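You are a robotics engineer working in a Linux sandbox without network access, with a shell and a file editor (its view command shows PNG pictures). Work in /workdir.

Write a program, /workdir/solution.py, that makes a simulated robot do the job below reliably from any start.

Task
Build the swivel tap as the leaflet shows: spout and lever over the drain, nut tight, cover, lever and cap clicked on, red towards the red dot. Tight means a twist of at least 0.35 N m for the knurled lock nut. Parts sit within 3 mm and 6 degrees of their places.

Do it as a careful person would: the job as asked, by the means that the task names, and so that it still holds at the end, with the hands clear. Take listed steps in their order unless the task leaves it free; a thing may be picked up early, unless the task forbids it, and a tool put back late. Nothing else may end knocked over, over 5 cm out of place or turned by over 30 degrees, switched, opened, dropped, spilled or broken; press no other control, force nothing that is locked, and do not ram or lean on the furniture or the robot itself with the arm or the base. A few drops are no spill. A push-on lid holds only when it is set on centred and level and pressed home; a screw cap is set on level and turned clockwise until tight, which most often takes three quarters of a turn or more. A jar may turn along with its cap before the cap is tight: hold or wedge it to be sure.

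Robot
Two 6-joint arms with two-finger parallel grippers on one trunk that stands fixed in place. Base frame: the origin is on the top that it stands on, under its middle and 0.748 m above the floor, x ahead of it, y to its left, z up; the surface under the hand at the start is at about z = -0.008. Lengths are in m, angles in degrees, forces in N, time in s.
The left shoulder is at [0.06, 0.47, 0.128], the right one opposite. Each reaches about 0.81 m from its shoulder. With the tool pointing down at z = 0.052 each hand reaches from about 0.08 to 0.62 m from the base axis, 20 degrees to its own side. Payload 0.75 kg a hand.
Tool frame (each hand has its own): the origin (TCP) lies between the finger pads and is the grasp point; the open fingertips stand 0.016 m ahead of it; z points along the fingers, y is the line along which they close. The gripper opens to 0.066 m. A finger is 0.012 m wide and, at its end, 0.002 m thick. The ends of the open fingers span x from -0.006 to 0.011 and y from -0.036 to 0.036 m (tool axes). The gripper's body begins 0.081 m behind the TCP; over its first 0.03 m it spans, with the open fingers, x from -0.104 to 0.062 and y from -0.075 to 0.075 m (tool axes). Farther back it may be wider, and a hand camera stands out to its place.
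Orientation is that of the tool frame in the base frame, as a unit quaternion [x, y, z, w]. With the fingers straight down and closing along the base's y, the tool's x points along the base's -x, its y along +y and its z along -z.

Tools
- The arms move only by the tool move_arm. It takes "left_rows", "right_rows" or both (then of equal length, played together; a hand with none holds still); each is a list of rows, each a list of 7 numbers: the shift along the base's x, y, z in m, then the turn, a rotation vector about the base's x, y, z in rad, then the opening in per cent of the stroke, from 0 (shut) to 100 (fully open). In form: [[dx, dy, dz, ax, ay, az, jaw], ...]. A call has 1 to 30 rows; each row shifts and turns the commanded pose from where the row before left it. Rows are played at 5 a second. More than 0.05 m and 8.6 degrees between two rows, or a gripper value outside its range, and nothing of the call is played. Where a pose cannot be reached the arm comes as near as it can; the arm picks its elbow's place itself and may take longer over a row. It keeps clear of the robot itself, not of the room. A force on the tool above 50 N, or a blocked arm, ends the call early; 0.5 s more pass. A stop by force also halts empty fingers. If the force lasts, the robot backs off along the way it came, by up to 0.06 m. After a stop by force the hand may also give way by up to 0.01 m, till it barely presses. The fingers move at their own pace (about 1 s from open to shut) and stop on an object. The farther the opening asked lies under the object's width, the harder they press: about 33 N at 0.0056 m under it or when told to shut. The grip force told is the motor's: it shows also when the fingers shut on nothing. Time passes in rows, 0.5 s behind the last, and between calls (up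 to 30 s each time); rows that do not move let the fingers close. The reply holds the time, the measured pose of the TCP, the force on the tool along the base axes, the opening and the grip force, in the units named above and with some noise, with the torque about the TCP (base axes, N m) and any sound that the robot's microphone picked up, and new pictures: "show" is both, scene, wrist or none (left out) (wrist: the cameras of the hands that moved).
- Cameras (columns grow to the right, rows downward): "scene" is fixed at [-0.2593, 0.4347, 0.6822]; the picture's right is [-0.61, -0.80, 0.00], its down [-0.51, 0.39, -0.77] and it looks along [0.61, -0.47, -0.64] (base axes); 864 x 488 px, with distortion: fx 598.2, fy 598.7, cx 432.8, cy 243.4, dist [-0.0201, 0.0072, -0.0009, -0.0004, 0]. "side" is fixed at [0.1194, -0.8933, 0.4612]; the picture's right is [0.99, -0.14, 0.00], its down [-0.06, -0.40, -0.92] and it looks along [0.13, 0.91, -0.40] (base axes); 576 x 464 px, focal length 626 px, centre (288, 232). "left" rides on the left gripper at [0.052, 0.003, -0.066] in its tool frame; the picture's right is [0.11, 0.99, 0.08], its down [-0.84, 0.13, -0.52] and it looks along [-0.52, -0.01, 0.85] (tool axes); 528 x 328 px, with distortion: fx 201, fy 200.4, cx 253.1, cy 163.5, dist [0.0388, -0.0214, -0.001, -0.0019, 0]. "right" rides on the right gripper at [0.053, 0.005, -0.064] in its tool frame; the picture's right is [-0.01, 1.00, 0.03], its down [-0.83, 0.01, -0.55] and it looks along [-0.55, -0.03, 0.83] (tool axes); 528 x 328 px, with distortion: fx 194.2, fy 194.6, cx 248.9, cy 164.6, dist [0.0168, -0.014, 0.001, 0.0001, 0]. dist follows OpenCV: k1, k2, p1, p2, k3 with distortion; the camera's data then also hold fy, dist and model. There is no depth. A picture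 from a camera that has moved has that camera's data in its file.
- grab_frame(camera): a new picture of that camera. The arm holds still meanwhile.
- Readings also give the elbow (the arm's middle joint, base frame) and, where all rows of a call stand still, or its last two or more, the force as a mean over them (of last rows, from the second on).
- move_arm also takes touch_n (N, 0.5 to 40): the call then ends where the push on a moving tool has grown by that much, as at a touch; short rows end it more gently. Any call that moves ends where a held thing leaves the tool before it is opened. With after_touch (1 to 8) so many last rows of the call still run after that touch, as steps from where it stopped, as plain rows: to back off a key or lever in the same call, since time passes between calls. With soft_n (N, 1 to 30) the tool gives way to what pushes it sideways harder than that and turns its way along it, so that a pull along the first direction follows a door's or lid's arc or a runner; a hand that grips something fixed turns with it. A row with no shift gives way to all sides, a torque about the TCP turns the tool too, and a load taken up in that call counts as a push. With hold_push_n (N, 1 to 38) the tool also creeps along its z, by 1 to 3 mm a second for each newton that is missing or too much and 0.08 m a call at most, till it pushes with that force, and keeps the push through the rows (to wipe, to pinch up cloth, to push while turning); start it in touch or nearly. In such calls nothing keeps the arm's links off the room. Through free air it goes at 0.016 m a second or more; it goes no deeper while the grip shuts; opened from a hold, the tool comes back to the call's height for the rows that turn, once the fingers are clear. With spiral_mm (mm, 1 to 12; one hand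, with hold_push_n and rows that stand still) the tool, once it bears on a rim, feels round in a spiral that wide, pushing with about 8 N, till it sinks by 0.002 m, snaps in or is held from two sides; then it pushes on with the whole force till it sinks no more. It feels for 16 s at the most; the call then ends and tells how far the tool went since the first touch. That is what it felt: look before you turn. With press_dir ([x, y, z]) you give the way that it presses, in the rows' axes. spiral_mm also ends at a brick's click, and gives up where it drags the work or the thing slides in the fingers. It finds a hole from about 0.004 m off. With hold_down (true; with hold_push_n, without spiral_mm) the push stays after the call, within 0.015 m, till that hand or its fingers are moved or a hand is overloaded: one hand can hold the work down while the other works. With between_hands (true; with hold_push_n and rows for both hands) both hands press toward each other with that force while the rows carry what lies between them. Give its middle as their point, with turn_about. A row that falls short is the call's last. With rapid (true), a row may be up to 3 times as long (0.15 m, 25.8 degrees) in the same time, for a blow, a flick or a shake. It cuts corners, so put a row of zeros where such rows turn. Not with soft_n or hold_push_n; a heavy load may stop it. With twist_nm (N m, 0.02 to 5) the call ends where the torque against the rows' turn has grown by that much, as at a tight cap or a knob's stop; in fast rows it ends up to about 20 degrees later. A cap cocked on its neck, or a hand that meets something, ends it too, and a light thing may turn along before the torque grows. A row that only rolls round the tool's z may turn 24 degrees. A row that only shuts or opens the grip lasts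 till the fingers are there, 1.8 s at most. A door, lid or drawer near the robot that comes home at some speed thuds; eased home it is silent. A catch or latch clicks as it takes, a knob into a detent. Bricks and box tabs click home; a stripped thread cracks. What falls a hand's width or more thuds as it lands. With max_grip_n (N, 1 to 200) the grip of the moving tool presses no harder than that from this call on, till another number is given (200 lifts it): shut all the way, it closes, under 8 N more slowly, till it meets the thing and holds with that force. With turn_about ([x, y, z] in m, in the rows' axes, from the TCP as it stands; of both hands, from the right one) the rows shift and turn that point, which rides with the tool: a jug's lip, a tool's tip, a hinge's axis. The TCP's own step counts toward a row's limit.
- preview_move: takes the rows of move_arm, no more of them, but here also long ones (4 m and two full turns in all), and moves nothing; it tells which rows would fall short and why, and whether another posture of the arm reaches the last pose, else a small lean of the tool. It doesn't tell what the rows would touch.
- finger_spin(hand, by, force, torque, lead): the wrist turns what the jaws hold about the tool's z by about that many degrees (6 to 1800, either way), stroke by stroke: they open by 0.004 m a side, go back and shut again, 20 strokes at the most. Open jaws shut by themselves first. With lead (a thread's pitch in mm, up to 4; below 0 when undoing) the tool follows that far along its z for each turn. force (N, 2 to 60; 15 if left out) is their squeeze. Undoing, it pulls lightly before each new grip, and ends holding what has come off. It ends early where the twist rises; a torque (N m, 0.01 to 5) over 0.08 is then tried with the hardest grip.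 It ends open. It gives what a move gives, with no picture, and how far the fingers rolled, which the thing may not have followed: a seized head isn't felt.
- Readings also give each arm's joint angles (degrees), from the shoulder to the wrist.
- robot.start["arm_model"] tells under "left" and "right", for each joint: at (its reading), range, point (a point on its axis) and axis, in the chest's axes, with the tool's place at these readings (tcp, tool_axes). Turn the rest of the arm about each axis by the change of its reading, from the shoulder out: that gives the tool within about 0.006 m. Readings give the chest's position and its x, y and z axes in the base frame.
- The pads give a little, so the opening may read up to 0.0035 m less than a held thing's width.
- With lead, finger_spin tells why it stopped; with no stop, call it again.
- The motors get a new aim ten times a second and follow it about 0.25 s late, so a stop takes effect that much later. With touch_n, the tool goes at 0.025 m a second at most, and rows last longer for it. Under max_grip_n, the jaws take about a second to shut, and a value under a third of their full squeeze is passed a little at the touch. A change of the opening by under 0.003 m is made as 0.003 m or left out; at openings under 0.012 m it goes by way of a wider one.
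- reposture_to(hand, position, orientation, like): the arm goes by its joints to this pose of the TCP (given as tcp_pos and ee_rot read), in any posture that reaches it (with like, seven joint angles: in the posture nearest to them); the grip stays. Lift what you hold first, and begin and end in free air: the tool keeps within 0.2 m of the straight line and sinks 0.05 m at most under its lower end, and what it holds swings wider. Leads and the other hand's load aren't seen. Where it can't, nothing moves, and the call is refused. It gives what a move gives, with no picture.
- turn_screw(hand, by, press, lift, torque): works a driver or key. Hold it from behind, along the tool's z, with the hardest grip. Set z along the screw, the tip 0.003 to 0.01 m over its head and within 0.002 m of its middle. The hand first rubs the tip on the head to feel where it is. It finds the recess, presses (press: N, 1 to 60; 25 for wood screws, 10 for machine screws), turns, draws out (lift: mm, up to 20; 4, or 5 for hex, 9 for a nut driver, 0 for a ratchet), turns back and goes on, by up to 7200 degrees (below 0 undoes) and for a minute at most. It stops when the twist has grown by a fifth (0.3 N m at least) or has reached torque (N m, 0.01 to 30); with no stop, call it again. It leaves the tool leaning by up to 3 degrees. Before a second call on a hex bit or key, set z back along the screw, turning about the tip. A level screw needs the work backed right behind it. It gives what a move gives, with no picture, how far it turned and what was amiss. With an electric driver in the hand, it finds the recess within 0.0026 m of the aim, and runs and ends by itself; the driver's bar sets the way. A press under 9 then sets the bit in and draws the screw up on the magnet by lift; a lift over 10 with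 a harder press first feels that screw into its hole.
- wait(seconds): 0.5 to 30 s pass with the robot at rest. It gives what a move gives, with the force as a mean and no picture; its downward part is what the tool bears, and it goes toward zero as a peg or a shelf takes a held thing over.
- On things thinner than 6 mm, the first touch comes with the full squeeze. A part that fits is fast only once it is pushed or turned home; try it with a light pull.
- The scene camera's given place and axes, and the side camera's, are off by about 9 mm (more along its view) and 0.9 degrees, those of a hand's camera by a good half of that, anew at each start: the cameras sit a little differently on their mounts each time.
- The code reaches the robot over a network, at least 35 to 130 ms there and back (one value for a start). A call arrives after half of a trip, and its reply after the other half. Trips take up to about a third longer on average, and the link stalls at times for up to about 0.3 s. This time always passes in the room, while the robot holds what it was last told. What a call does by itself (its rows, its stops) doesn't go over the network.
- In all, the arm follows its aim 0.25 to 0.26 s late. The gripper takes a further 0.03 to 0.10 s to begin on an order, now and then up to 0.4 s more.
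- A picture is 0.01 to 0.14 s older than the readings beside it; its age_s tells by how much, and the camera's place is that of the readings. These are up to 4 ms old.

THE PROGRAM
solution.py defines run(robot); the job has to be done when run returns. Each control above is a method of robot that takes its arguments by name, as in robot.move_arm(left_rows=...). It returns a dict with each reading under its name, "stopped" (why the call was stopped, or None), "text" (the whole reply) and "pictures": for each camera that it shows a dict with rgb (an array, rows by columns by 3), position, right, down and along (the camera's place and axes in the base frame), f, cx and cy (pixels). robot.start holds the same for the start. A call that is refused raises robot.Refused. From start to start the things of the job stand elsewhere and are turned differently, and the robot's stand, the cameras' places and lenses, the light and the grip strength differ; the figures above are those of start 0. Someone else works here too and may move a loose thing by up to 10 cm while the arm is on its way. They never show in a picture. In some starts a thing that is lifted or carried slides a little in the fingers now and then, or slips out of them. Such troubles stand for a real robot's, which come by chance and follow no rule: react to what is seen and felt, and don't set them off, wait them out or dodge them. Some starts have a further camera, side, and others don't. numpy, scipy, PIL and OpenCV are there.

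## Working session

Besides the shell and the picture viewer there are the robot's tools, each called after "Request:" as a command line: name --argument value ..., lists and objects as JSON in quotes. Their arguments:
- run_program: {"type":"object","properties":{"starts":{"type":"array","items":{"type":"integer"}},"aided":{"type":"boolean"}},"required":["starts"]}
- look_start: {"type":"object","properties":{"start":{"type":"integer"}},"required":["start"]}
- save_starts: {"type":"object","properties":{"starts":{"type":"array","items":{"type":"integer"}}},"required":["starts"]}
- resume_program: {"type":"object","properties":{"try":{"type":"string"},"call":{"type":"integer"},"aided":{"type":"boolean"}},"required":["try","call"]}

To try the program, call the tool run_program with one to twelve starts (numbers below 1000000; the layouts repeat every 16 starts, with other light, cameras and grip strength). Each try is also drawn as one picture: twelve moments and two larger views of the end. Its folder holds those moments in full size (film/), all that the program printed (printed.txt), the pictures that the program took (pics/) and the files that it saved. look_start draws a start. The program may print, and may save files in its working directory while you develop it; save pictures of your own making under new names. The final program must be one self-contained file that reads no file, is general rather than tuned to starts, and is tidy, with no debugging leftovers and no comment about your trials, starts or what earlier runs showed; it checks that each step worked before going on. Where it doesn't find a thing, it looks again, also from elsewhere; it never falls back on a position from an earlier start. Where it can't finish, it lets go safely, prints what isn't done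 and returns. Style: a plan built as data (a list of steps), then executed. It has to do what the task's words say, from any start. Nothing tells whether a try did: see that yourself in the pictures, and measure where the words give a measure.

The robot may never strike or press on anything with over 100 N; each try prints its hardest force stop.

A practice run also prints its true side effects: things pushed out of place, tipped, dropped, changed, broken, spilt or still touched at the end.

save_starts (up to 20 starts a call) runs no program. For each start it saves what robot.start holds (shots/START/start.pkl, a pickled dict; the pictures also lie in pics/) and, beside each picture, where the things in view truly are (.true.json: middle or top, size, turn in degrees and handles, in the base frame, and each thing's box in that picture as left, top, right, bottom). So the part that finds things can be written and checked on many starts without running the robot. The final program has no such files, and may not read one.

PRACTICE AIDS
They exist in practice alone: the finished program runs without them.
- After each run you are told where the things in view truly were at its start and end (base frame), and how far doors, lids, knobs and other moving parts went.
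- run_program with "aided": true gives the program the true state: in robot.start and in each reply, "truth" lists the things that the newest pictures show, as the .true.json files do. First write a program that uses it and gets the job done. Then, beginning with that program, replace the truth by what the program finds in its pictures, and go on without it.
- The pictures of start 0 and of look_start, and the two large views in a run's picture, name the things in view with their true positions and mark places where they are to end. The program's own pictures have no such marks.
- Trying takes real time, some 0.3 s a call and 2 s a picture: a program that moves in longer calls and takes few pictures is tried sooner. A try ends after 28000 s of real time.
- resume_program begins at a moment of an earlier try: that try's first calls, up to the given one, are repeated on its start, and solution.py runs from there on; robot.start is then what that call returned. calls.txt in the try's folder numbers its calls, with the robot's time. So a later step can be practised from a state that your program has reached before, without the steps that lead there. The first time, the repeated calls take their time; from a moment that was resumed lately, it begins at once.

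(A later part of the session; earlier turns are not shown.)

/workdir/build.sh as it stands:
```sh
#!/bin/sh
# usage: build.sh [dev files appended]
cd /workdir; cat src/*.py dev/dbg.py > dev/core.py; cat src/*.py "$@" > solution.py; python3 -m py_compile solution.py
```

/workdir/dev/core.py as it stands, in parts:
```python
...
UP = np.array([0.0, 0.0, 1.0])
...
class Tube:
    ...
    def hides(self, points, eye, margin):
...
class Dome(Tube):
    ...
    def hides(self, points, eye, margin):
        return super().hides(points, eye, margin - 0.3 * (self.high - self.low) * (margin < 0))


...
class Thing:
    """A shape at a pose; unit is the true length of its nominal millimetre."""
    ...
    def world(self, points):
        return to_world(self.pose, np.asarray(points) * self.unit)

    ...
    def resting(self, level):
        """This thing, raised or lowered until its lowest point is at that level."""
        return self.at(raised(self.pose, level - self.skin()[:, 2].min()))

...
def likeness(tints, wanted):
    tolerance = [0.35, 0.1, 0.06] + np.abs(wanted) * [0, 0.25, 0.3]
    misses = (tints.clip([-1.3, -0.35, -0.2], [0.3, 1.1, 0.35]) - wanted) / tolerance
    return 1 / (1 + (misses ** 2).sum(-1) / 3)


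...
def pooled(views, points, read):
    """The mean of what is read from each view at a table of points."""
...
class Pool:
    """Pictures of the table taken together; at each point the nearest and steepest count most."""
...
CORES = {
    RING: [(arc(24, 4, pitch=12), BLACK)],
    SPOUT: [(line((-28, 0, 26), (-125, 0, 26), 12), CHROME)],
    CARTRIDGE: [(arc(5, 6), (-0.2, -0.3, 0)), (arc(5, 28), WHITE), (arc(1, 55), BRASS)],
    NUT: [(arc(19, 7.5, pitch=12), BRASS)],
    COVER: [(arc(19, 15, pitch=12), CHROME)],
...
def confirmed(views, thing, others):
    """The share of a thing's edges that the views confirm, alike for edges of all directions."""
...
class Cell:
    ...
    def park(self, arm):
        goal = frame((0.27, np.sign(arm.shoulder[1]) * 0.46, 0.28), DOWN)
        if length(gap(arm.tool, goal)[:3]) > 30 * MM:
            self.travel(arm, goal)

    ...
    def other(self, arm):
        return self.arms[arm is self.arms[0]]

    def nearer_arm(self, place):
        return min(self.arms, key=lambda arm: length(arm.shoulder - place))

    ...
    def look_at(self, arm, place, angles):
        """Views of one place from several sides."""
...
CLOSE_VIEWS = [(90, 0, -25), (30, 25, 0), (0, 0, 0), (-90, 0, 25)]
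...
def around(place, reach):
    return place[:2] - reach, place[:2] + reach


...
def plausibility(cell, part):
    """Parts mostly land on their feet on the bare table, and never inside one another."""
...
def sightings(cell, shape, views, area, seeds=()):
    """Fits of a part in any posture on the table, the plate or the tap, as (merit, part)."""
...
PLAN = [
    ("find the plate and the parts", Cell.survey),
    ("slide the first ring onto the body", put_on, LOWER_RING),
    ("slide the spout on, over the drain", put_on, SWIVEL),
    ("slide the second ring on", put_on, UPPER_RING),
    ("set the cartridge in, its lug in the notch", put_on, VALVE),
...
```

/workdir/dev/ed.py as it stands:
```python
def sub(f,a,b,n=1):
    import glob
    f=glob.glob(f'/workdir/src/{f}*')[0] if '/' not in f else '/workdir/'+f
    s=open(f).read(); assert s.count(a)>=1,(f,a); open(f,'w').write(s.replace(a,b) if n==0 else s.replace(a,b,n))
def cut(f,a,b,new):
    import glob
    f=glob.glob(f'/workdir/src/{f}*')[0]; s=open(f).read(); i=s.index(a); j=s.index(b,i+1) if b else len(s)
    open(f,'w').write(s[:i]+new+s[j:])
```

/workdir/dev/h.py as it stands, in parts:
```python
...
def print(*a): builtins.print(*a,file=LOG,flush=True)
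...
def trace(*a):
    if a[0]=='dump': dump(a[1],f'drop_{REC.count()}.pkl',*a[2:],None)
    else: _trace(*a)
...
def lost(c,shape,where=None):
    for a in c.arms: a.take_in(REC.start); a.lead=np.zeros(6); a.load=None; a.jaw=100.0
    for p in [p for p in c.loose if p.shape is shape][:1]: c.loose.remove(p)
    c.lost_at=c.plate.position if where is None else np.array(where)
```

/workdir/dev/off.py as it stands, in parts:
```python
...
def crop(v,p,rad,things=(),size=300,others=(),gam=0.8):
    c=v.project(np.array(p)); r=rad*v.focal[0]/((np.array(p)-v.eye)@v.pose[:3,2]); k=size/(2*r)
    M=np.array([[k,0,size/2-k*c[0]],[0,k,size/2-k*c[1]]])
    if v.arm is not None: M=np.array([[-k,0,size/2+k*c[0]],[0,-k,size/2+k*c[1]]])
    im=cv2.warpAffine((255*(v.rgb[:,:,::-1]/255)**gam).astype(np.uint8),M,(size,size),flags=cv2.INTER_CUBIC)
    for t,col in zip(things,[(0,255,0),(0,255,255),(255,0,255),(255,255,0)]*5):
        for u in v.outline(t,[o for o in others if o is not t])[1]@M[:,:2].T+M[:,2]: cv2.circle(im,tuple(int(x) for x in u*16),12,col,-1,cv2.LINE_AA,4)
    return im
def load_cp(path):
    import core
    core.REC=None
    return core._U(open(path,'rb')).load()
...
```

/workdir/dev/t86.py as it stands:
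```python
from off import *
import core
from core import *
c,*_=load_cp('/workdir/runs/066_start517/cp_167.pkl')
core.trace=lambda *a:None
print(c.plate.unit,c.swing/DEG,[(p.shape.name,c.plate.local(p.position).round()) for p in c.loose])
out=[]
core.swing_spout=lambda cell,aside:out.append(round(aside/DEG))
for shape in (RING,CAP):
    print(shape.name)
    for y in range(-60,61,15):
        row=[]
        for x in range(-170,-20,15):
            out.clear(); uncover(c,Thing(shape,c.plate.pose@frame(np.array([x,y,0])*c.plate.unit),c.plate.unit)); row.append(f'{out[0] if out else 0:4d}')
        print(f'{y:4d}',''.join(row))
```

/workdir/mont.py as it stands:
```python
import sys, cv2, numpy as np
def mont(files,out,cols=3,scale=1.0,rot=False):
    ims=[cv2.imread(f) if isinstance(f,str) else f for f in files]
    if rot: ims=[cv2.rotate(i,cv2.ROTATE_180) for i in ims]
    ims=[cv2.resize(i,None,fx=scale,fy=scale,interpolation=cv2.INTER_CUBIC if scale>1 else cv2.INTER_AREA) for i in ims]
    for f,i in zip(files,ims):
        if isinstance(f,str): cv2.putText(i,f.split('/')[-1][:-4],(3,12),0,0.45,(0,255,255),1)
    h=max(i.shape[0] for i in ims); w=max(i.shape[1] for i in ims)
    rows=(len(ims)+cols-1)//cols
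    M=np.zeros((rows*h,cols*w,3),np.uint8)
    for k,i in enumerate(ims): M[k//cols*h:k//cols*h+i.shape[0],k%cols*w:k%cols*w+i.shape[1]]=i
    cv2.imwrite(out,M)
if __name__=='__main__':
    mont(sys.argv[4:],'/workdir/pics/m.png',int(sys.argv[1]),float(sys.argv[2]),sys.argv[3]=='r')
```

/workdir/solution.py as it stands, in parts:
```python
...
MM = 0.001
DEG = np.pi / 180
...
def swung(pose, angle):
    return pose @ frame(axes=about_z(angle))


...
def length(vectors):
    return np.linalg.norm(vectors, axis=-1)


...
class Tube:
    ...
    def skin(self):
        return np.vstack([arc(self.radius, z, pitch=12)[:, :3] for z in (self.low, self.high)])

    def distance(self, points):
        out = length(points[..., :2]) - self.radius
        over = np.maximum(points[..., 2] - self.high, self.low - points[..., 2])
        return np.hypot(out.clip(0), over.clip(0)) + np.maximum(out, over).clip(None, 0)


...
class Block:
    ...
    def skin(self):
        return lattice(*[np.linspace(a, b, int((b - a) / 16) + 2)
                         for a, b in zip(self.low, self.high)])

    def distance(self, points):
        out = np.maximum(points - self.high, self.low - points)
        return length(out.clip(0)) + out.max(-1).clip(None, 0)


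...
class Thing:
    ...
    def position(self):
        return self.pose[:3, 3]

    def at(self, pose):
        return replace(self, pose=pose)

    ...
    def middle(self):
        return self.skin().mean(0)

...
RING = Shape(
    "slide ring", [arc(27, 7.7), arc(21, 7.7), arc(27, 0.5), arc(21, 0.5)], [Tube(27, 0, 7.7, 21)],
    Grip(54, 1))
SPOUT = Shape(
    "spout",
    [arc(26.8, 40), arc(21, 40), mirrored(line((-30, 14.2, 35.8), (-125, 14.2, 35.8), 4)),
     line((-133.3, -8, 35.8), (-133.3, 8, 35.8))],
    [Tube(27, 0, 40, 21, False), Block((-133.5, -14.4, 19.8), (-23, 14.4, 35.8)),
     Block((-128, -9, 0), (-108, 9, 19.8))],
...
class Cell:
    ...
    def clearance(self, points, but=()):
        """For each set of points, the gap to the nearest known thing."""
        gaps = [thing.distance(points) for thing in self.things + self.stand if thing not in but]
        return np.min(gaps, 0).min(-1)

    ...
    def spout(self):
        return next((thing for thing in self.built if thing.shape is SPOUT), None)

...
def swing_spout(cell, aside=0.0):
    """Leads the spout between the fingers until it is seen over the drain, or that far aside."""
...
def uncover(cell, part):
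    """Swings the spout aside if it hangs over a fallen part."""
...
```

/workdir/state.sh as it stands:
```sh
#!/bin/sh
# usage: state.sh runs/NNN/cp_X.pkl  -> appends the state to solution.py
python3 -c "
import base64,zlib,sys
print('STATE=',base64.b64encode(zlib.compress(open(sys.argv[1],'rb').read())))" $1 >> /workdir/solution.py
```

Request:
resume_program --try "065_start517" --call 206 --aided true

```text
start 517: the program ran to its end; ended at 817 s after 141 calls; force stops 0; side effects: none; picture: runs/067_start517/film.png
truly, at the start (base frame, m): slide ring middle [0.152, 0.122, -0.005], turned 60.0 degrees; chrome spout middle [0.262, 0.389, 0.011], turned -34.0 degrees; slide ring middle [0.383, 0.17, -0.005], turned 20.0 degrees; tap cartridge middle [0.379, -0.092, 0.02], turned 33.0 degrees; knurled lock nut middle [0.261, -0.361, -0.001], turned 80.0 degrees; dome cover middle [0.225, -0.127, 0.003], turned -137.0 degrees; tap lever middle [0.35, -0.177, 0.005], turned 75.0 degrees; index cap middle [0.517, -0.189, -0.004], turned -154.0 degrees; leaflet middle [0.64, 0.067, 0.12], turned -89.0 degrees
truly, at the end (base frame, m): slide ring middle [0.366, 0.019, 0.084], turned 165.0 degrees; chrome spout middle [0.316, 0.017, 0.06], turned -88.0 degrees; slide ring middle [0.366, 0.018, 0.038], turned 93.0 degrees; tap cartridge middle [0.364, 0.018, 0.098], turned -87.0 degrees; knurled lock nut middle [0.261, -0.361, -0.001], turned 80.0 degrees; dome cover middle [0.225, -0.127, 0.003], turned -137.0 degrees; tap lever middle [0.35, -0.177, 0.005], turned 75.0 degrees; index cap middle [0.517, -0.189, -0.004], turned -154.0 degrees; leaflet middle [0.64, 0.067, 0.12], turned -89.0 degrees; plumbing toolbox lid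 middle [0.622, 0.501, 0.148], turned to -0.0 degrees (shut 0.0, open 105.0); plumbing toolbox middle [0.623, 0.501, 0.049], turned -100.0 degrees
truly, parts that move: plumbing toolbox lid turns from 0 (shut) to 105 (open) degrees: -0 at the start, -0 to -0 on the way, -0 at the end
calls 307 t 233
   TRUE ring z34.9, spout z39.1 a-1 t2, cartridge z73.1 a0, ring z82.7 t178
```

```bash
cd /workdir && grep -E "guess|close |uncover|swing|DONE|TROUBLE|==|measure" runs/067_start517/log.txt | cut -c1-190 | head -40
```

```text
[176] guess 0.35 [0.3669 0.0216 0.0912] 0
[184] close 0.167 [0.3671 0.0214 0.0875] 7.91 true-est [ -1.  -3. -54.] yaw -0 tilt 0
[184] guess 0.246 [0.2778 0.0047 0.008 ] 11.8
[184] uncover slide ring 0.426 -45
[187] swing spout [0.0 0.3 -1.5 | -0.0 -0.0 -2.4] 0.77/52 lean 0.0  0.426
[196] swing spout [-0.1 0.6 -0.5 | -0.0 -0.0 0.2] 0.90/52 lean 0.0  -45
[204] close 0.397 [0.2772 0.0054 0.002 ] 2.49 true-est [ 1. -2. -1.] yaw -0 tilt 178
[204] uncover slide ring -44.8 -44.8
[204] == slide ring left 49.8 True 30
[206] measure slide ring [1.1 0.2 -0.5 | -0.0 0.0 0.0] 0.68/171 lean 0.0 true-est [-0. -3.  0.] yaw -0 tilt 178
[208] measure slide ring [0.4 0.2 -0.5 | 0.0 0.0 -0.0] 0.72/171 lean 0.0 true-est [-1. -3.  0.] yaw -0 tilt 178
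[240] swing spout [0.0 -0.6 -1.7 | -0.0 -0.0 1.7] 0.71/98 lean 0.0  -44.8
DONE slide the second ring on 240 138
[246] swing spout [-0.3 0.5 -0.2 | -0.0 -0.0 -1.0] 0.87/52 lean 0.0  -43.1
[254] swing spout [0.1 0.1 -1.6 | -0.0 -0.0 -0.5] 0.63/52 lean 0.0  1.71e-15
[254] uncover cartridge -0.451 -0.451
[254] == cartridge right 4.53 True -20
[258] measure cartridge [-0.1 0.2 0.6 | 0.0 0.0 4.1] 0.86/183 lean 0.0 true-est [-1. -4. -0.] yaw -2 tilt 0
[260] measure cartridge [-0.1 -0.0 0.3 | -0.0 -0.0 0.1] 0.81/184 lean 0.0 true-est [-1. -4. -0.] yaw -2 tilt 0
[306] swing spout [0.3 0.2 -1.9 | -0.0 -0.0 0.1] 0.74/78 lean 0.0  -0.451
DONE set the cartridge in, its lug in the notch 306 231
```

View /workdir/runs/067_start517/film.png

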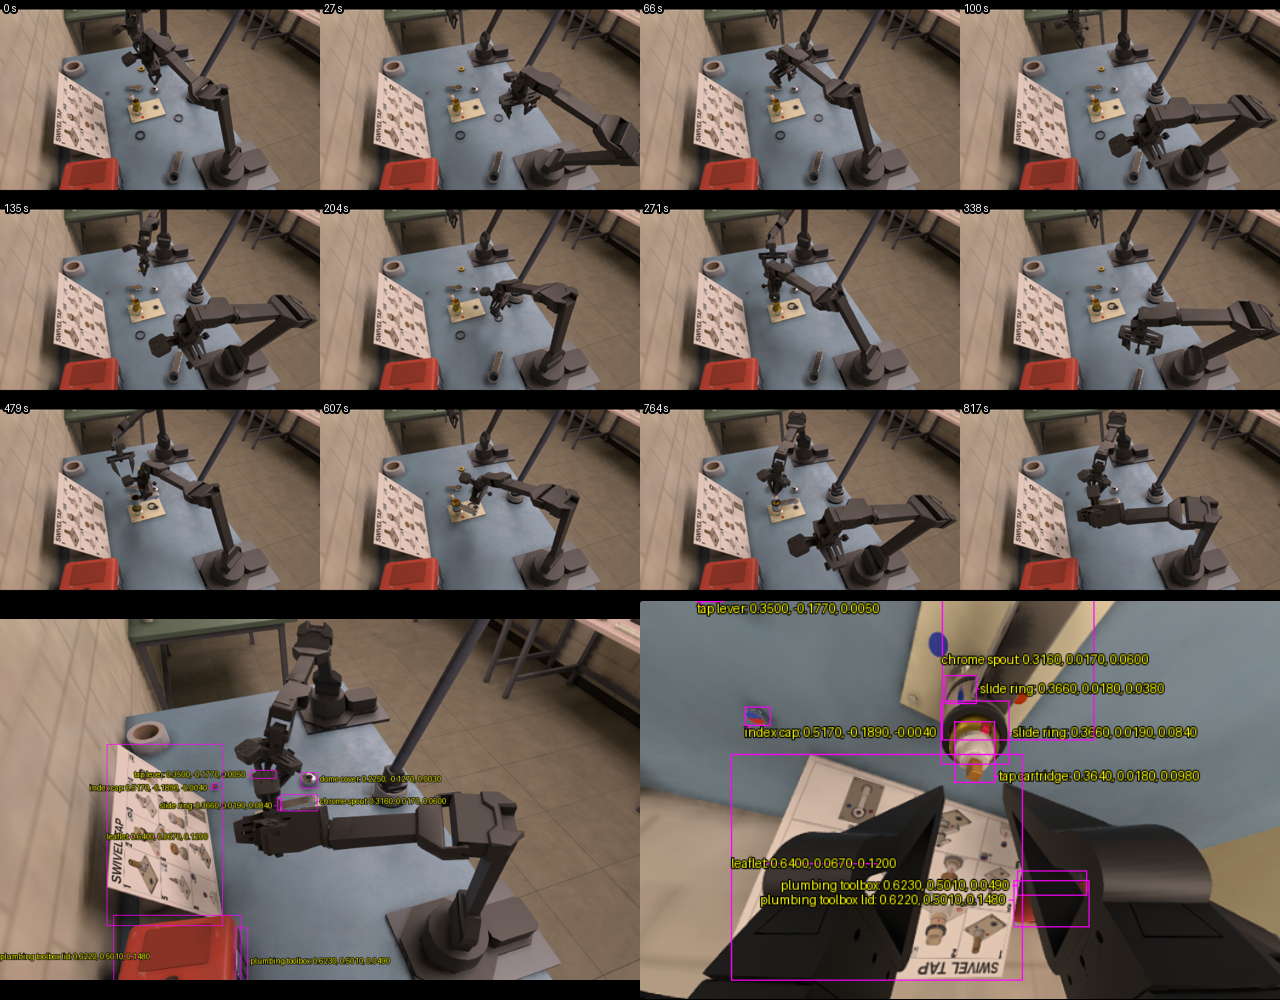

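```bash
cd /workdir/dev && cat > e92.py <<'EOF'
from ed import sub, cut
cut('78','def uncover(',None,'''def uncover(cell, part):
    """Swings the spout aside if it hangs over a fallen part."""
    def overhang(aside):
        points = cell.spout.at(swung(cell.spout.pose, aside - cell.swing)).skin()
        return points[SPOUT.skin()[:, 0] < -40]

    def room(aside):
        return length((part.skin()[:, None] - overhang(aside))[..., :2]).min()

    def is_clear(aside):
        points = np.vstack([*map(overhang, np.linspace(cell.swing, aside, 12))])
        return min(cell.clearance(points, [cell.plate, *cell.built]),
                   cell.table.distance(points).min()) > 8 * MM

    if cell.spout and part.middle[2] < cell.spout.position[2] and room(cell.swing) < 15 * MM:
        ways = filter(is_clear, np.array([-90, -65, -45, 45, 65, 90]) * DEG)
        aside = max(ways, key=lambda way: min(room(way), 50 * MM) - 3 * MM * abs(way), default=0)
        if room(aside) > room(cell.swing) + 8 * MM:
            trace("uncover", part, float(cell.swing / DEG), float(aside / DEG))
            swing_spout(cell, aside)


''')
EOF
PYTHONPATH=. python3 e92.py && cd .. && ./build.sh dev/dbg.py dev/h.py && (cd dev; timeout 300 python3 t86.py) && ./state.sh runs/066_start517/cp_167.pkl && cat >> solution.py <<'EOF'
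def after(c): lost(c,RING)
LAST=5
EOF
sed -n 86,104p runs/065_start517/calls.txt | cut -c1-120 | paste - -
```

```text
0.0009405447260617299 0.42578492545158203 [('lock nut', array([-127., -399.,  -10.])), ('cover', array([-156., -149.,  -10.])), ('cartridge', array([   8., -116.,  -10.])), ('cap', array([ 152., -226.,  -10.])), ('lever', array([ -55., -198.,  -10.]))]
slide ring
 -60    0   0   0   0   0   0   0   0   0   0
 -45    0 -45 -45 -45 -45 -45 -45 -65 -65 -65
 -30  -45 -45 -45 -45 -45 -65 -65 -65 -90 -90
 -15  -45 -45 -45 -45 -65 -65 -90 -90 -90 -90
   0  -45 -45 -45 -65 -65 -90 -90 -90 -90 -90
  15  -45 -45  45  45  65  65 -90  65  65  65
  30  -45  45  45  45  45  65  65  65  65  65
  45    0  45  45  45  45  45  45  65  65  65
  60    0   0   0   0   0   0   0   0   0   0
cap
 -60    0   0   0   0   0   0   0   0   0   0
 -45    0   0   0   0   0   0   0   0   0   0
 -30    0   0 -45 -45 -45 -45 -45 -45 -65 -45
 -15    0   0 -45 -45 -45 -45 -65 -65 -65 -65
   0    0 -45 -45 -45 -45 -65 -65 -90 -90 -90
  15    0 -45 -45 -45  45  45  65  65  65  65
  30    0   0 -45  45  45  45  45  45  65  45
  45    0   0   0   0   0   0   0   0   0   0
  60    0   0   0   0   0   0   0   0   0   0
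86 232.5 s move_arm	87 233.9 s move_arm
88 238.6 s move_arm	89 238.7 s grab_frame
90 240.3 s move_arm	91 240.5 s grab_frame
92 242.1 s move_arm	93 243.3 s move_arm
94 244.8 s move_arm	95 246.0 s move_arm
96 247.4 s move_arm	97 249.2 s move_arm
98 249.3 s grab_frame	99 256.1 s move_arm
100 262.1 s move_arm	101 269.3 s move_arm
102 271.1 s move_arm	103 271.2 s grab_frame
104 271.4 s grab_frame	
```

Request:
resume_program --try "065_start517" --call 206 --aided true

```text
start 517: the program ran to its end; ended at 846 s after 166 calls; force stops 0; side effects: the hand isn't clear of mx cart; picture: runs/068_start517/film.png
truly, at the start (base frame, m): slide ring middle [0.152, 0.122, -0.005], turned 60.0 degrees; chrome spout middle [0.262, 0.389, 0.011], turned -34.0 degrees; slide ring middle [0.383, 0.17, -0.005], turned 20.0 degrees; tap cartridge middle [0.379, -0.092, 0.02], turned 33.0 degrees; knurled lock nut middle [0.261, -0.361, -0.001], turned 80.0 degrees; dome cover middle [0.225, -0.127, 0.003], turned -137.0 degrees; tap lever middle [0.35, -0.177, 0.005], turned 75.0 degrees; index cap middle [0.517, -0.189, -0.004], turned -154.0 degrees; leaflet middle [0.64, 0.067, 0.12], turned -89.0 degrees
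truly, at the end (base frame, m): slide ring middle [0.366, 0.019, 0.084], turned -175.0 degrees; chrome spout middle [0.316, 0.018, 0.06], turned -89.0 degrees; slide ring middle [0.366, 0.018, 0.038], turned 93.0 degrees; tap cartridge middle [0.365, 0.018, 0.098], turned -88.0 degrees; knurled lock nut middle [0.261, -0.361, -0.001], turned 80.0 degrees; dome cover middle [0.225, -0.127, 0.003], turned -137.0 degrees; tap lever middle [0.35, -0.177, 0.005], turned 75.0 degrees; index cap middle [0.517, -0.189, -0.004], turned -154.0 degrees; leaflet middle [0.64, 0.067, 0.12], turned -89.0 degrees; plumbing toolbox lid middle [0.622, 0.501, 0.148], turned to -0.0 degrees (shut 0.0, open 105.0); plumbing toolbox middle [0.623, 0.501, 0.049], turned -100.0 degrees
truly, parts that move: plumbing toolbox lid turns from 0 (shut) to 105 (open) degrees: -0 at the start, -0 to -0 on the way, -0 at the end
calls 332 t 243
   TRUE ring z34.9, spout z39.1 a-2 t2, cartridge z73.1 a-1, ring z82.7 t178
```

```bash
cd /workdir && grep -E "guess|close |uncover|DONE|TROUBLE|==" runs/068_start517/log.txt | cut -c1-150 | head -20; ./build.sh dev/dbg.py dev/h.py && ./state.sh runs/063_start511/cp_114.pkl && cat >> solution.py <<'EOF'
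def after(c):
    lost(c,None); c.built.pop()
FIRST=1; LAST=2
EOF
```

```text
[176] guess 0.35 [0.3669 0.0216 0.0912] 0
[184] close 0.172 [0.3663 0.0214 0.0874] 8.81 true-est [ -0.  -3. -53.] yaw -0 tilt 0
[184] guess 0.244 [0.2774 0.0041 0.0043] 9.52
[184] uncover slide ring 0.426 -65
[214] close 0.363 [0.2771 0.006  0.0013] 2.51 true-est [ 1. -3. -0.] yaw -0 tilt 178
[214] == slide ring left 49.9 True 30
DONE slide the second ring on 251 140
[279] == cartridge right 4.53 True -20
DONE set the cartridge in, its lug in the notch 331 242
```

Request:
resume_program --try "063_start511" --call 114 --aided true

```text
start 511: the program ran to its end; ended at 768 s after 153 calls; force stops 0; side effects: none; picture: runs/069_start511/film.png
truly, at the start (base frame, m): slide ring middle [0.34, 0.222, -0.004], turned 51.0 degrees; chrome spout middle [0.433, -0.168, 0.013], turned -64.0 degrees; slide ring middle [0.096, 0.203, -0.004], turned -16.0 degrees; tap cartridge middle [0.374, -0.08, 0.024], turned -133.0 degrees; knurled lock nut middle [0.302, -0.302, 0.0], turned 36.0 degrees; dome cover middle [0.235, -0.191, 0.005], turned 170.0 degrees; tap lever middle [0.291, 0.392, 0.007], turned -19.0 degrees; index cap middle [0.031, -0.157, -0.003], turned 87.0 degrees; plumbing toolbox lid middle [0.491, 0.578, 0.162], turned to -0.0 degrees (shut 0.0, open 105.0); plumbing toolbox middle [0.492, 0.578, 0.055], turned -79.0 degrees; leaflet middle [0.567, 0.141, 0.125], turned -80.0 degrees
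truly, at the end (base frame, m): slide ring middle [0.292, 0.068, 0.052], turned 131.0 degrees; chrome spout middle [0.433, -0.168, 0.013], turned -64.0 degrees; slide ring middle [0.292, 0.068, 0.044], turned -165.0 degrees; tap cartridge middle [0.374, -0.08, 0.024], turned -133.0 degrees; knurled lock nut middle [0.302, -0.302, 0.0], turned 36.0 degrees; dome cover middle [0.235, -0.191, 0.005], turned 170.0 degrees; tap lever middle [0.291, 0.392, 0.007], turned -19.0 degrees; index cap middle [0.031, -0.157, -0.003], turned 87.0 degrees; leaflet middle [0.567, 0.141, 0.125], turned -80.0 degrees
truly, parts that move: plumbing toolbox lid turns from 0 (shut) to 105 (open) degrees: -0 at the start, -0 to -0 on the way, -0 at the end
calls 266 t 379
   TRUE ring z37.7, ring z46.2
```

```bash
cd /workdir && grep -E "guess|close |uncover|DONE|TROUBLE|==|home|SEAT" runs/069_start511/log.txt | cut -c1-150 | head -40; ls runs/069_start511; grep -E "TRUE" runs/063_start511/log.txt | head -2
```

```text
[121] guess 0.35 [0.2902 0.0676 0.1016] 0
[129] close 0.237 [0.2903 0.0677 0.0379] 2.57 true-est [1. 0. 1.] yaw -0 tilt 0
[129] guess 0.273 [0.2895 0.0681 0.0438] 6.04
[138] close 0.237 [0.2903 0.0677 0.0379] 2.57 true-est [1. 0. 1.] yaw -0 tilt 0
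[188] guess 0.27 [ 0.1753 -0.4537  0.0269] 104
[192] close 0.237 [0.2903 0.0677 0.0379] 2.57 true-est [1. 0. 1.] yaw -0 tilt 0
[192] guess 0.232 [0.1806 0.4421 0.0218] 74.4
[199] close 0.237 [0.2903 0.0677 0.0379] 2.57 true-est [1. 0. 1.] yaw -0 tilt 0
[199] guess 0.223 [ 0.3443  0.2227 -0.0141] 4.79
[205] close 0.249 [ 0.3455  0.2226 -0.0194] 7.2 true-est [-6. -1. 11.] yaw -0 tilt 0
[205] guess 0.223 [ 0.4888 -0.1392  0.0112] 49.2
[217] close 0.249 [ 0.3455  0.2226 -0.0194] 7.2 true-est [-6. -1. 11.] yaw -0 tilt 0
[217] == slide ring left 3.15 True 0
[261] home? [1.8 -0.3 -0.7 | -1.7 -15.3 -0.2] False
[265] SEAT slide ring [-0.3 0.3 -7.8 | 0.0 0.0 -0.0] 0.51/189 lean 0.0 true-est [ 2.  0. 10.] yaw -0 tilt 0
DONE slide the first ring onto the body 265 378
calls.txt
cp_114.pkl
drop_129.pkl
drop_138.pkl
drop_192.pkl
drop_199.pkl
drop_205.pkl
drop_217.pkl
film
film.png
log.txt
pics
printed.txt
rec.pkl
solution.py
   TRUE 
   TRUE ring z37.7
```

```bash
cd /workdir && ls runs/*/drop_*.pkl | wc -l; ls runs/*/drop_*.pkl | cut -d/ -f2 | uniq -c | paste -s; grep -l "drop_" dev/*.py | paste -s; nproc; ls -t dev/t*.py | head -8 | paste -s; cat $(grep -l "drop_" dev/t*.py | xargs ls -t | head -2)
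```

```text
242
      3 042_start1	      6 042_start11	      4 042_start13	      5 042_start3	      3 042_start4	      4 042_start7	     14 043_start12	     18 043_start2	     16 043_start5	      5 043_start9	     11 044_start1	     10 044_start10	     11 044_start13	     14 044_start14	      7 044_start3	      8 044_start7	      8 045_start1	      6 045_start12	      8 045_start13	      3 045_start14	      1 046_start112	      2 046_start114	      2 046_start203	      1 047_start114	      1 048_start305	      2 048_start307	      2 048_start308	      3 048_start309	      1 048_start310	      1 048_start311	      2 048_start312	      1 053_start315	      2 053_start318	      2 053_start319	      7 056_start413	     14 057_start413	      2 058_start413	      3 059_start404	      1 060_start404	      1 061_start409	      1 061_start410	      1 061_start411	      1 061_start412	      5 063_start500	      4 063_start510	      2 063_start511	      2 064_start500	      1 066_start517	      2 067_start517	      2 068_start517	      6 069_start511
dev/e5.py	dev/h.py	dev/t40.py	dev/t41.py	dev/t42.py	dev/t46.py	dev/t48.py
2
dev/t86.py	dev/t85.py	dev/t81.py	dev/t80.py	dev/t71.py	dev/t69.py	dev/t70.py	dev/t64.py
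# cache candidates' features
from off import *
from core import *
import core
out={}
fs=sorted(glob.glob(f'../runs/{sys.argv[1]}/drop_*.pkl'),key=lambda f:(f.split('drop')[0],int(f.split('_')[-1][:-4])))
for f in fs:
    cell,(shape,mode,place,views,t),n,_=load_cp(f)
    F=sightings(cell,shape,views,around(place,0.05+length(shape.skin()-shape.skin().mean(0)).max()*MM)); pool=Pool(views); o=[]
    for m,p in F:
        V=[]
        for view in pool.nearest(p.middle):
            own=fit_edges([view],p,spread(0.3,0),(2.5,1.5),cell.things).thing
            _,px,nm=view.outline(own,cell.things)
            if len(px):
                rp=np.random.default_rng(0).uniform([10,10],[500,300],(400,2)); noise=np.percentile(view.nearest_edges(rp,np.tile([.6,.8],(400,1)),1.5)[1],60)
                V.append((nm@view.pose[:2,:2].T,*view.nearest_edges(px,nm,1.5),noise))
        if not V: continue
        tint=np.mean([likeness(pooled(pool.nearest(p.middle),p.world(c[None,:,:3]),pool.tints_at),w).mean() for c,w in CORES[shape]])
        c=p.world(np.vstack([c[:,:3] for c,_ in CORES[shape]]))
        o.append(dict(m=m,lean=lean(p.pose)/DEG,mid=p.middle,ax=p.pose[:3,2],V=V,tint=tint,low=(p.skin()[:,2].min()-cell.level)/MM,bur=(cell.table.distance(c)<10*MM).mean(),pl=(cell.plate.distance(c*[1,1,0]+cell.plate.position*UP)<3*MM).mean()))
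    out[f.split("start")[1].replace("/drop","")[:-4]]=(shape.name,o)
pickle.dump(out,open(f'/tmp/{sys.argv[2]}.pkl','wb'))
# close dumps against truth
from off import *
from core import *
ims=[]; last=None
fs=sorted(glob.glob(f'../runs/{sys.argv[1]}/drop_*.pkl'),key=lambda f:(f.split('drop')[0],int(f.split('_')[-1][:-4])))
for f in fs:
    cell,(shape,mode,place,views,t),n,_=load_cp(f); t0=time.time()
    if len(sys.argv)>3 and not any(k in shape.name for k in sys.argv[3:]): continue
    run_=f.split('/')[2]
    if run_!=last: TR=[r.get('truth') or [] for _,_,r in rec(run_)]; last=run_
    T=[t for i in range(n,n-30,-1) for t in TR[i] if SHAPES.get(t['name']) is shape]
    F=sightings(cell,shape,views,around(place,0.05+length(shape.skin()-shape.skin().mean(0)).max()*MM))
    if not F: continue
    b=F[0][1]; c=b.middle
    fl=[(round(m,2),round(lean(p.pose)/DEG)) for m,p in F if length(p.middle-c)<.02 and p.pose[:3,2]@b.pose[:3,2]<.7]
    k=f.split("start")[1].replace("/drop","")[:-4]
    print(k,shape.name,'%.2f lean %.0f low %.0f'%(F[0][0],lean(b.pose)/DEG,(b.skin()[:,2].min()-cell.level)/MM),'flip',*fl[:1],('TRUE d%.0f t%s'%(length(T[0]['centre']-c)/MM,T[0]['tilt']) if T else ''),'%.0fs'%(time.time()-t0),flush=True)
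    v=max(views,key=lambda v:v.shows(v.project(b.skin())).sum())
    im=crop(v,c,0.09 if shape in(SPOUT,LEVER) else 0.03 if shape is CAP else 0.05,[b],size=190); cv2.putText(im,f'{k} {lean(b.pose)/DEG:.0f} {F[0][0]:.2f}',(2,12),0,.4,(0,255,255)); ims.append(im)
mont(ims,f'../pics/{sys.argv[2]}.png',8)
```

```bash
cd /workdir/dev && cat > t87.py <<'EOF'
from off import *
import core
from core import *
core.trace=lambda *a:None
cell,(shape,mode,place,views,t),n,_=load_cp('../runs/069_start511/drop_129.pkl')
F=sightings(cell,shape,views,around(place,0.08))
b=F[0][1]; pool=Pool(views)
print([round(m,2) for m,_ in F[:8]],confirmed(views,b,cell.things),plausibility(cell,b))
co,w=CORES[shape][0]; P=b.world(co[:,:3])
for v in views:
    print(np.round(likeness(pooled([v],P[None],pool.tints_at),w)[0],2), cell.plate.hides(P,v.eye,-0.3).astype(int), confirmed([v],b,cell.things))
mont([crop(v,b.middle,0.07,[b],others=cell.things,size=320) for v in views]+[crop(v,b.middle,0.07,[],size=320) for v in views],'../pics/m.png',4)
EOF
timeout 200 python3 t87.py
```

```text
[np.float64(0.24), np.float64(0.23), np.float64(0.16), np.float64(0.15), np.float64(0.13), np.float64(0.13), np.float64(0.12), np.float64(0.11)] 0.6557110659476018 0.9169403497428306
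[0.23 0.3  0.36 0.33 0.73 0.33 0.33 0.06 0.06 0.06 0.06 0.33] [0 0 0 0 0 0 1 1 1 1 1 0] 0.4605641082866201
[0.33 0.33 0.36 0.39 0.51 0.54 0.37 0.33 0.06 0.33 0.33 0.06] [0 0 0 0 0 0 0 0 1 1 1 1] 0.142213627503799
[0.07 0.33 0.37 0.5  0.66 0.46 0.08 0.06 0.06 0.06 0.06 0.06] [1 0 0 0 0 0 0 1 1 1 1 1] 0.505758957287377
[0.06 0.06 0.33 0.09 0.33 0.64 0.44 0.35 0.32 0.33 0.33 0.06] [1 1 1 1 0 0 0 0 0 0 1 1] 0.42966285472334087
```

View /workdir/pics/m.png

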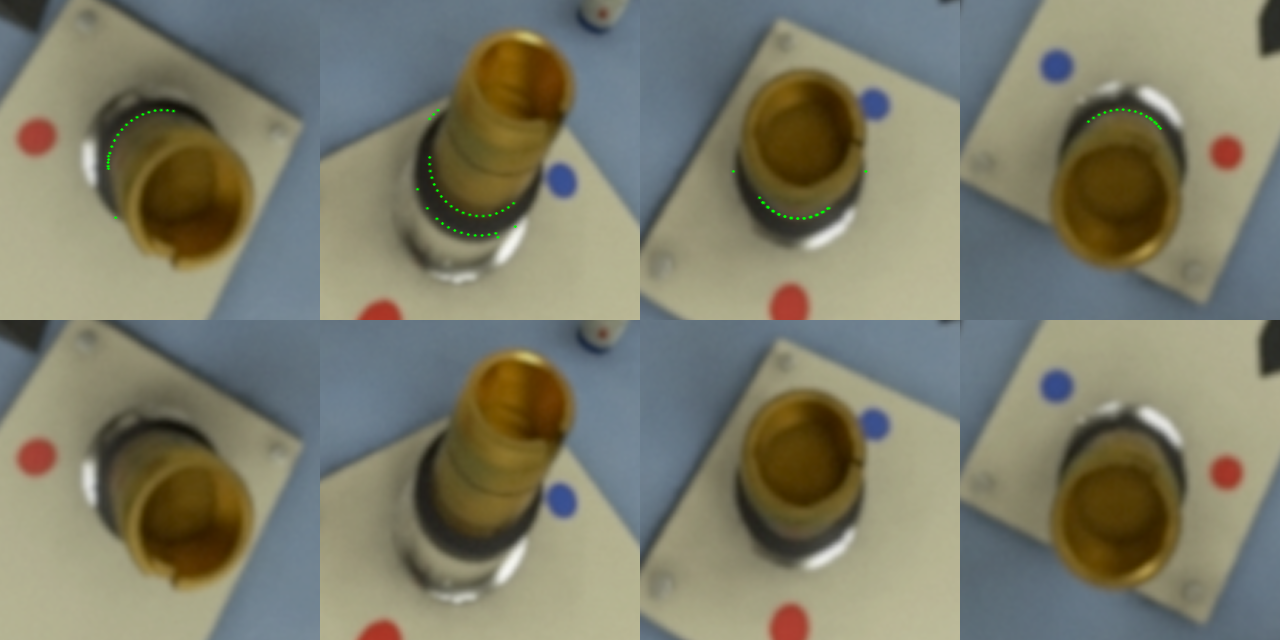

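```bash
cd /workdir && cat > dev/probe.py <<'EOF'
def probe(cell,shape):
    guess=Thing(shape,cell.plate.pose,cell.plate.unit).resting(max(t.world(UP*t.shape.height)[2] for t in [cell.plate,*cell.built[:-1]])-10*MM)
    arm,size=cell.nearer_arm(guess.middle),length(guess.skin()-guess.middle).max()
    cell.park(cell.other(arm))
    close=cell.look_at(arm,guess.middle,[(*way,0.15+size/2) for way in CLOSE_VIEWS])
    trace("dump",cell,shape,"probe",guess.middle,close)
_P0=PLAN; PLAN=[]
for s in _P0[:6]:
    PLAN+=[s,("probe",probe,s[2].shape if len(s)>2 and s[2].shape is not SPOUT else RING)]
EOF
./build.sh dev/dbg.py dev/h.py dev/probe.py
```

```text
(no output)
```

Request:
run_program --starts '[512,513,514,515,516,518]' --aided true

```text
start 512: the program ran to its end; ended at 765 s after 363 calls; force stops 0; side effects: none; picture: runs/070_start512/film.png
truly, at the start (base frame, m): slide ring middle [0.326, 0.245, -0.004], turned 76.0 degrees; chrome spout middle [0.47, 0.144, 0.013], turned -174.0 degrees; slide ring middle [0.191, 0.221, -0.004], turned 60.0 degrees; tap cartridge middle [0.197, -0.017, 0.024], turned 19.0 degrees; knurled lock nut middle [0.23, -0.279, 0.0], turned -34.0 degrees; dome cover middle [0.325, -0.37, 0.005], turned 65.0 degrees; tap lever middle [0.403, -0.095, 0.007], turned -150.0 degrees; index cap middle [0.371, -0.249, -0.003], turned -52.0 degrees; leaflet middle [0.64, 0.093, 0.131], turned -81.0 degrees
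truly, at the end (base frame, m): slide ring middle [0.384, 0.061, 0.097], turned 86.0 degrees; chrome spout middle [0.328, 0.052, 0.069], turned -80.0 degrees; slide ring middle [0.384, 0.062, 0.044], turned 163.0 degrees; tap cartridge middle [0.383, 0.061, 0.114], turned -79.0 degrees; knurled lock nut middle [0.385, 0.061, 0.118], turned 66.0 degrees; dome cover middle [0.325, -0.37, 0.005], turned 65.0 degrees; tap lever middle [0.403, -0.095, 0.007], turned -150.0 degrees; index cap middle [0.371, -0.249, -0.003], turned -52.0 degrees; leaflet middle [0.64, 0.093, 0.131], turned -81.0 degrees
truly, parts that move: plumbing toolbox lid turns from 0 (shut) to 105 (open) degrees: -0 at the start, -0 to -0 on the way, -0 at the end
calls 362 t 544
   TRUE ring z35.9, spout z40.6 a-0 t2, cartridge z74.1 a1 t1, ring z83.4 t2, nut z101.1

start 513: the program ran to its end; ended at 913 s after 433 calls; force stops 0; side effects: none; picture: runs/070_start513/film.png
truly, at the start (base frame, m): slide ring middle [0.295, 0.434, -0.002], turned 24.0 degrees; chrome spout middle [0.385, -0.091, 0.014], turned 172.0 degrees; slide ring middle [0.068, 0.179, -0.002], turned 104.0 degrees; tap cartridge middle [0.311, 0.25, 0.025], turned -107.0 degrees; knurled lock nut middle [0.23, -0.33, 0.001], turned 120.0 degrees; dome cover middle [0.113, -0.305, 0.006], turned -176.0 degrees; tap lever middle [0.438, 0.23, 0.008], turned -57.0 degrees; index cap middle [0.205, -0.036, -0.002], turned 56.0 degrees; plumbing toolbox lid middle [0.711, 0.508, 0.172], turned to -0.0 degrees (shut 0.0, open 105.0); duct tape middle [0.566, -0.433, 0.019], turned -115.0 degrees; plumbing toolbox middle [0.712, 0.508, 0.059], turned -96.0 degrees
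truly, at the end (base frame, m): slide ring middle [0.369, 0.08, 0.095], turned -148.0 degrees; chrome spout middle [0.314, 0.088, 0.069], turned -98.0 degrees; slide ring middle [0.37, 0.08, 0.044], turned -79.0 degrees; tap cartridge middle [0.368, 0.08, 0.111], turned -96.0 degrees; knurled lock nut middle [0.37, 0.08, 0.116], turned -115.0 degrees; dome cover middle [0.113, -0.305, 0.006], turned -176.0 degrees; tap lever middle [0.438, 0.23, 0.008], turned -57.0 degrees; index cap middle [0.205, -0.036, -0.002], turned 56.0 degrees; leaflet middle [0.651, 0.002, 0.124], turned -96.0 degrees; duct tape middle [0.566, -0.433, 0.019], turned -115.0 degrees
truly, parts that move: plumbing toolbox lid turns from 0 (shut) to 105 (open) degrees: -0 at the start, -0 to -0 on the way, -0 at the end
TROUBLE 337 stopped in row 5 (right hand): the held thing left the tool; the comma
calls 432 t 630
   TRUE ring z35.9, spout z40.7 a-0 t2, cartridge z74.3 a2 t1, ring z83.8 t2, nut z101.1

start 514: the program ran to its end; ended at 848 s after 404 calls; force stops 0; side effects: none; picture: runs/070_start514/film.png
truly, at the start (base frame, m): slide ring middle [0.333, 0.157, -0.005], turned -50.0 degrees; chrome spout middle [0.425, 0.273, 0.01], turned 180.0 degrees; slide ring middle [0.112, 0.246, -0.005], turned 78.0 degrees; tap cartridge middle [0.407, -0.126, 0.02], turned -31.0 degrees; knurled lock nut middle [0.265, -0.295, -0.002], turned -82.0 degrees; dome cover middle [0.116, -0.216, 0.003], turned 13.0 degrees; tap lever middle [0.272, -0.116, 0.005], turned 155.0 degrees; index cap middle [0.237, -0.415, -0.004], turned -105.0 degrees; leaflet middle [0.601, -0.066, 0.121], turned -95.0 degrees; plumbing toolbox lid middle [0.683, 0.385, 0.166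], turned to -0.0 degrees (shut 0.0, open 105.0)
truly, at the end (base frame, m): slide ring middle [0.35, -0.021, 0.039], turned 52.0 degrees; chrome spout middle [0.3, -0.01, 0.061], turned -103.0 degrees; slide ring middle [0.351, -0.022, 0.086], turned -161.0 degrees; tap cartridge middle [0.349, -0.021, 0.101], turned -102.0 degrees; knurled lock nut middle [0.351, -0.021, 0.105], turned 102.0 degrees; dome cover middle [0.116, -0.216, 0.003], turned 13.0 degrees; tap lever middle [0.272, -0.116, 0.005], turned 155.0 degrees; index cap middle [0.237, -0.415, -0.004], turned -105.0 degrees; leaflet middle [0.601, -0.066, 0.121], turned -95.0 degrees; plumbing toolbox lid middle [0.683, 0.385, 0.166], turned to -0.0 degrees (shut 0.0, open 105.0)
truly, parts that move: plumbing toolbox lid turns from 0 (shut) to 105 (open) degrees: -0 at the start, -0 to -0 on the way, -0 at the end
TROUBLE 82 the slide ring is not where it was seen
calls 403 t 597
   TRUE ring z37.4, spout z41.5 a-1 t2, cartridge z74.5 a0 t1, ring z84.8 t2, nut z101.3

start 515: the program ran to its end; ended at 916 s after 411 calls; force stops 0; side effects: none; picture: runs/070_start515/film.png
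truly, at the start (base frame, m): slide ring middle [0.087, 0.131, -0.003], turned -87.0 degrees; chrome spout middle [0.255, 0.269, 0.015], turned 82.0 degrees; slide ring middle [0.122, 0.328, -0.003], turned 150.0 degrees; tap cartridge middle [0.085, 0.048, 0.025], turned 111.0 degrees; knurled lock nut middle [0.096, -0.2, 0.001], turned 50.0 degrees; dome cover middle [0.297, -0.337, 0.006], turned -138.0 degrees; tap lever middle [0.233, -0.233, 0.008], turned 33.0 degrees; index cap middle [0.166, -0.314, -0.002], turned 146.0 degrees; leaflet middle [0.549, -0.109, 0.131], turned -81.0 degrees
truly, at the end (base frame, m): slide ring middle [0.318, -0.017, 0.046], turned 49.0 degrees; chrome spout middle [0.259, -0.013, 0.071], turned -94.0 degrees; slide ring middle [0.316, -0.016, 0.099], turned 16.0 degrees; tap cartridge middle [0.315, -0.016, 0.116], turned -94.0 degrees; knurled lock nut middle [0.317, -0.017, 0.12], turned -103.0 degrees; dome cover middle [0.297, -0.337, 0.006], turned -138.0 degrees; tap lever middle [0.233, -0.233, 0.008], turned 33.0 degrees; index cap middle [0.166, -0.314, -0.002], turned 146.0 degrees; leaflet middle [0.549, -0.109, 0.131], turned -81.0 degrees; plumbing toolbox lid middle [0.616, 0.42, 0.171], turned to -0.0 degrees (shut 0.0, open 105.0); plumbing toolbox middle [0.617, 0.42, 0.059], turned -89.0 degrees
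truly, parts that move: plumbing toolbox lid turns from 0 (shut) to 105 (open) degrees: -0 at the start, -0 to -0 on the way, -0 at the end
TROUBLE 100 the slide ring has slid to the very tips of the fingers
calls 410 t 644
   TRUE ring z36.6, spout z41.2 a1 t2, cartridge z74.4 a1 t1, ring z83.6 t2, nut z101.1

start 516: the program ran to its end; ended at 792 s after 378 calls; force stops 0; side effects: none; picture: runs/070_start516/film.png
truly, at the start (base frame, m): slide ring middle [0.157, -0.034, 0.001], turned 33.0 degrees; chrome spout middle [0.234, 0.309, 0.016], turned 168.0 degrees; slide ring middle [0.319, 0.325, 0.001], turned 128.0 degrees; tap cartridge middle [0.478, 0.081, 0.025], turned 133.0 degrees; knurled lock nut middle [0.375, -0.282, 0.004], turned -115.0 degrees; dome cover middle [0.322, -0.098, 0.008], turned -18.0 degrees; tap lever middle [0.402, 0.156, 0.01], turned -36.0 degrees; index cap middle [0.139, -0.089, 0.001], turned -19.0 degrees; leaflet middle [0.658, -0.009, 0.138], turned -92.0 degrees
truly, at the end (base frame, m): slide ring middle [0.403, 0.044, 0.088], turned -123.0 degrees; chrome spout middle [0.353, 0.049, 0.064], turned -96.0 degrees; slide ring middle [0.403, 0.043, 0.043], turned -117.0 degrees; tap cartridge middle [0.402, 0.043, 0.102], turned -96.0 degrees; knurled lock nut middle [0.403, 0.044, 0.106], turned 15.0 degrees; dome cover middle [0.322, -0.098, 0.008], turned -18.0 degrees; tap lever middle [0.402, 0.156, 0.01], turned -36.0 degrees; index cap middle [0.139, -0.089, 0.001], turned -19.0 degrees; leaflet middle [0.658, -0.009, 0.138], turned -92.0 degrees; duct tape middle [0.618, -0.499, 0.023], turned -134.0 degrees
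truly, parts that move: plumbing toolbox lid turns from 0 (shut) to 105 (open) degrees: -0 at the start, -0 to -0 on the way, -0 at the end
calls 377 t 558
   TRUE ring z35.3, spout z39.5 a-1 t2, cartridge z72.6 a-1 t1, ring z82.3 t2, nut z99.3

start 518: the program ran to its end; ended at 855 s after 389 calls; force stops 0; side effects: none; picture: runs/070_start518/film.png
truly, at the start (base frame, m): slide ring middle [0.241, 0.352, -0.004], turned 91.0 degrees; chrome spout middle [0.396, 0.451, 0.012], turned 89.0 degrees; slide ring middle [0.43, 0.321, -0.004], turned -74.0 degrees; tap cartridge middle [0.162, -0.094, 0.023], turned 114.0 degrees; knurled lock nut middle [0.229, -0.284, 0.0], turned 61.0 degrees; dome cover middle [0.439, -0.255, 0.005], turned -103.0 degrees; tap lever middle [0.32, 0.238, 0.006], turned -31.0 degrees; index cap middle [0.333, 0.006, -0.003], turned -8.0 degrees; plumbing toolbox lid middle [0.608, 0.622, 0.173], turned to -0.0 degrees (shut 0.0, open 105.0); leaflet middle [0.627, 0.145, 0.13], turned -85.0 degrees; plumbing toolbox middle [0.609, 0.622, 0.059], turned -82.0 degrees
truly, at the end (base frame, m): slide ring middle [0.374, 0.125, 0.042], turned -157.0 degrees; chrome spout middle [0.32, 0.118, 0.065], turned -83.0 degrees; slide ring middle [0.374, 0.124, 0.091], turned -83.0 degrees; tap cartridge middle [0.372, 0.124, 0.106], turned -84.0 degrees; knurled lock nut middle [0.374, 0.125, 0.111], turned 97.0 degrees; dome cover middle [0.439, -0.255, 0.005], turned -103.0 degrees; tap lever middle [0.32, 0.238, 0.006], turned -31.0 degrees; index cap middle [0.333, 0.006, -0.003], turned -8.0 degrees; leaflet middle [0.627, 0.145, 0.13], turned -85.0 degrees
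truly, parts that move: plumbing toolbox lid turns from 0 (shut) to 105 (open) degrees: -0 at the start, -0 to -0 on the way, -0 at the end
TROUBLE 138 the spout is not where it was seen
calls 388 t 617
   TRUE ring z37.1, spout z41.0 a1 t2, cartridge z74.6 a0 t1, ring z84.4 t2, nut z102.2
```

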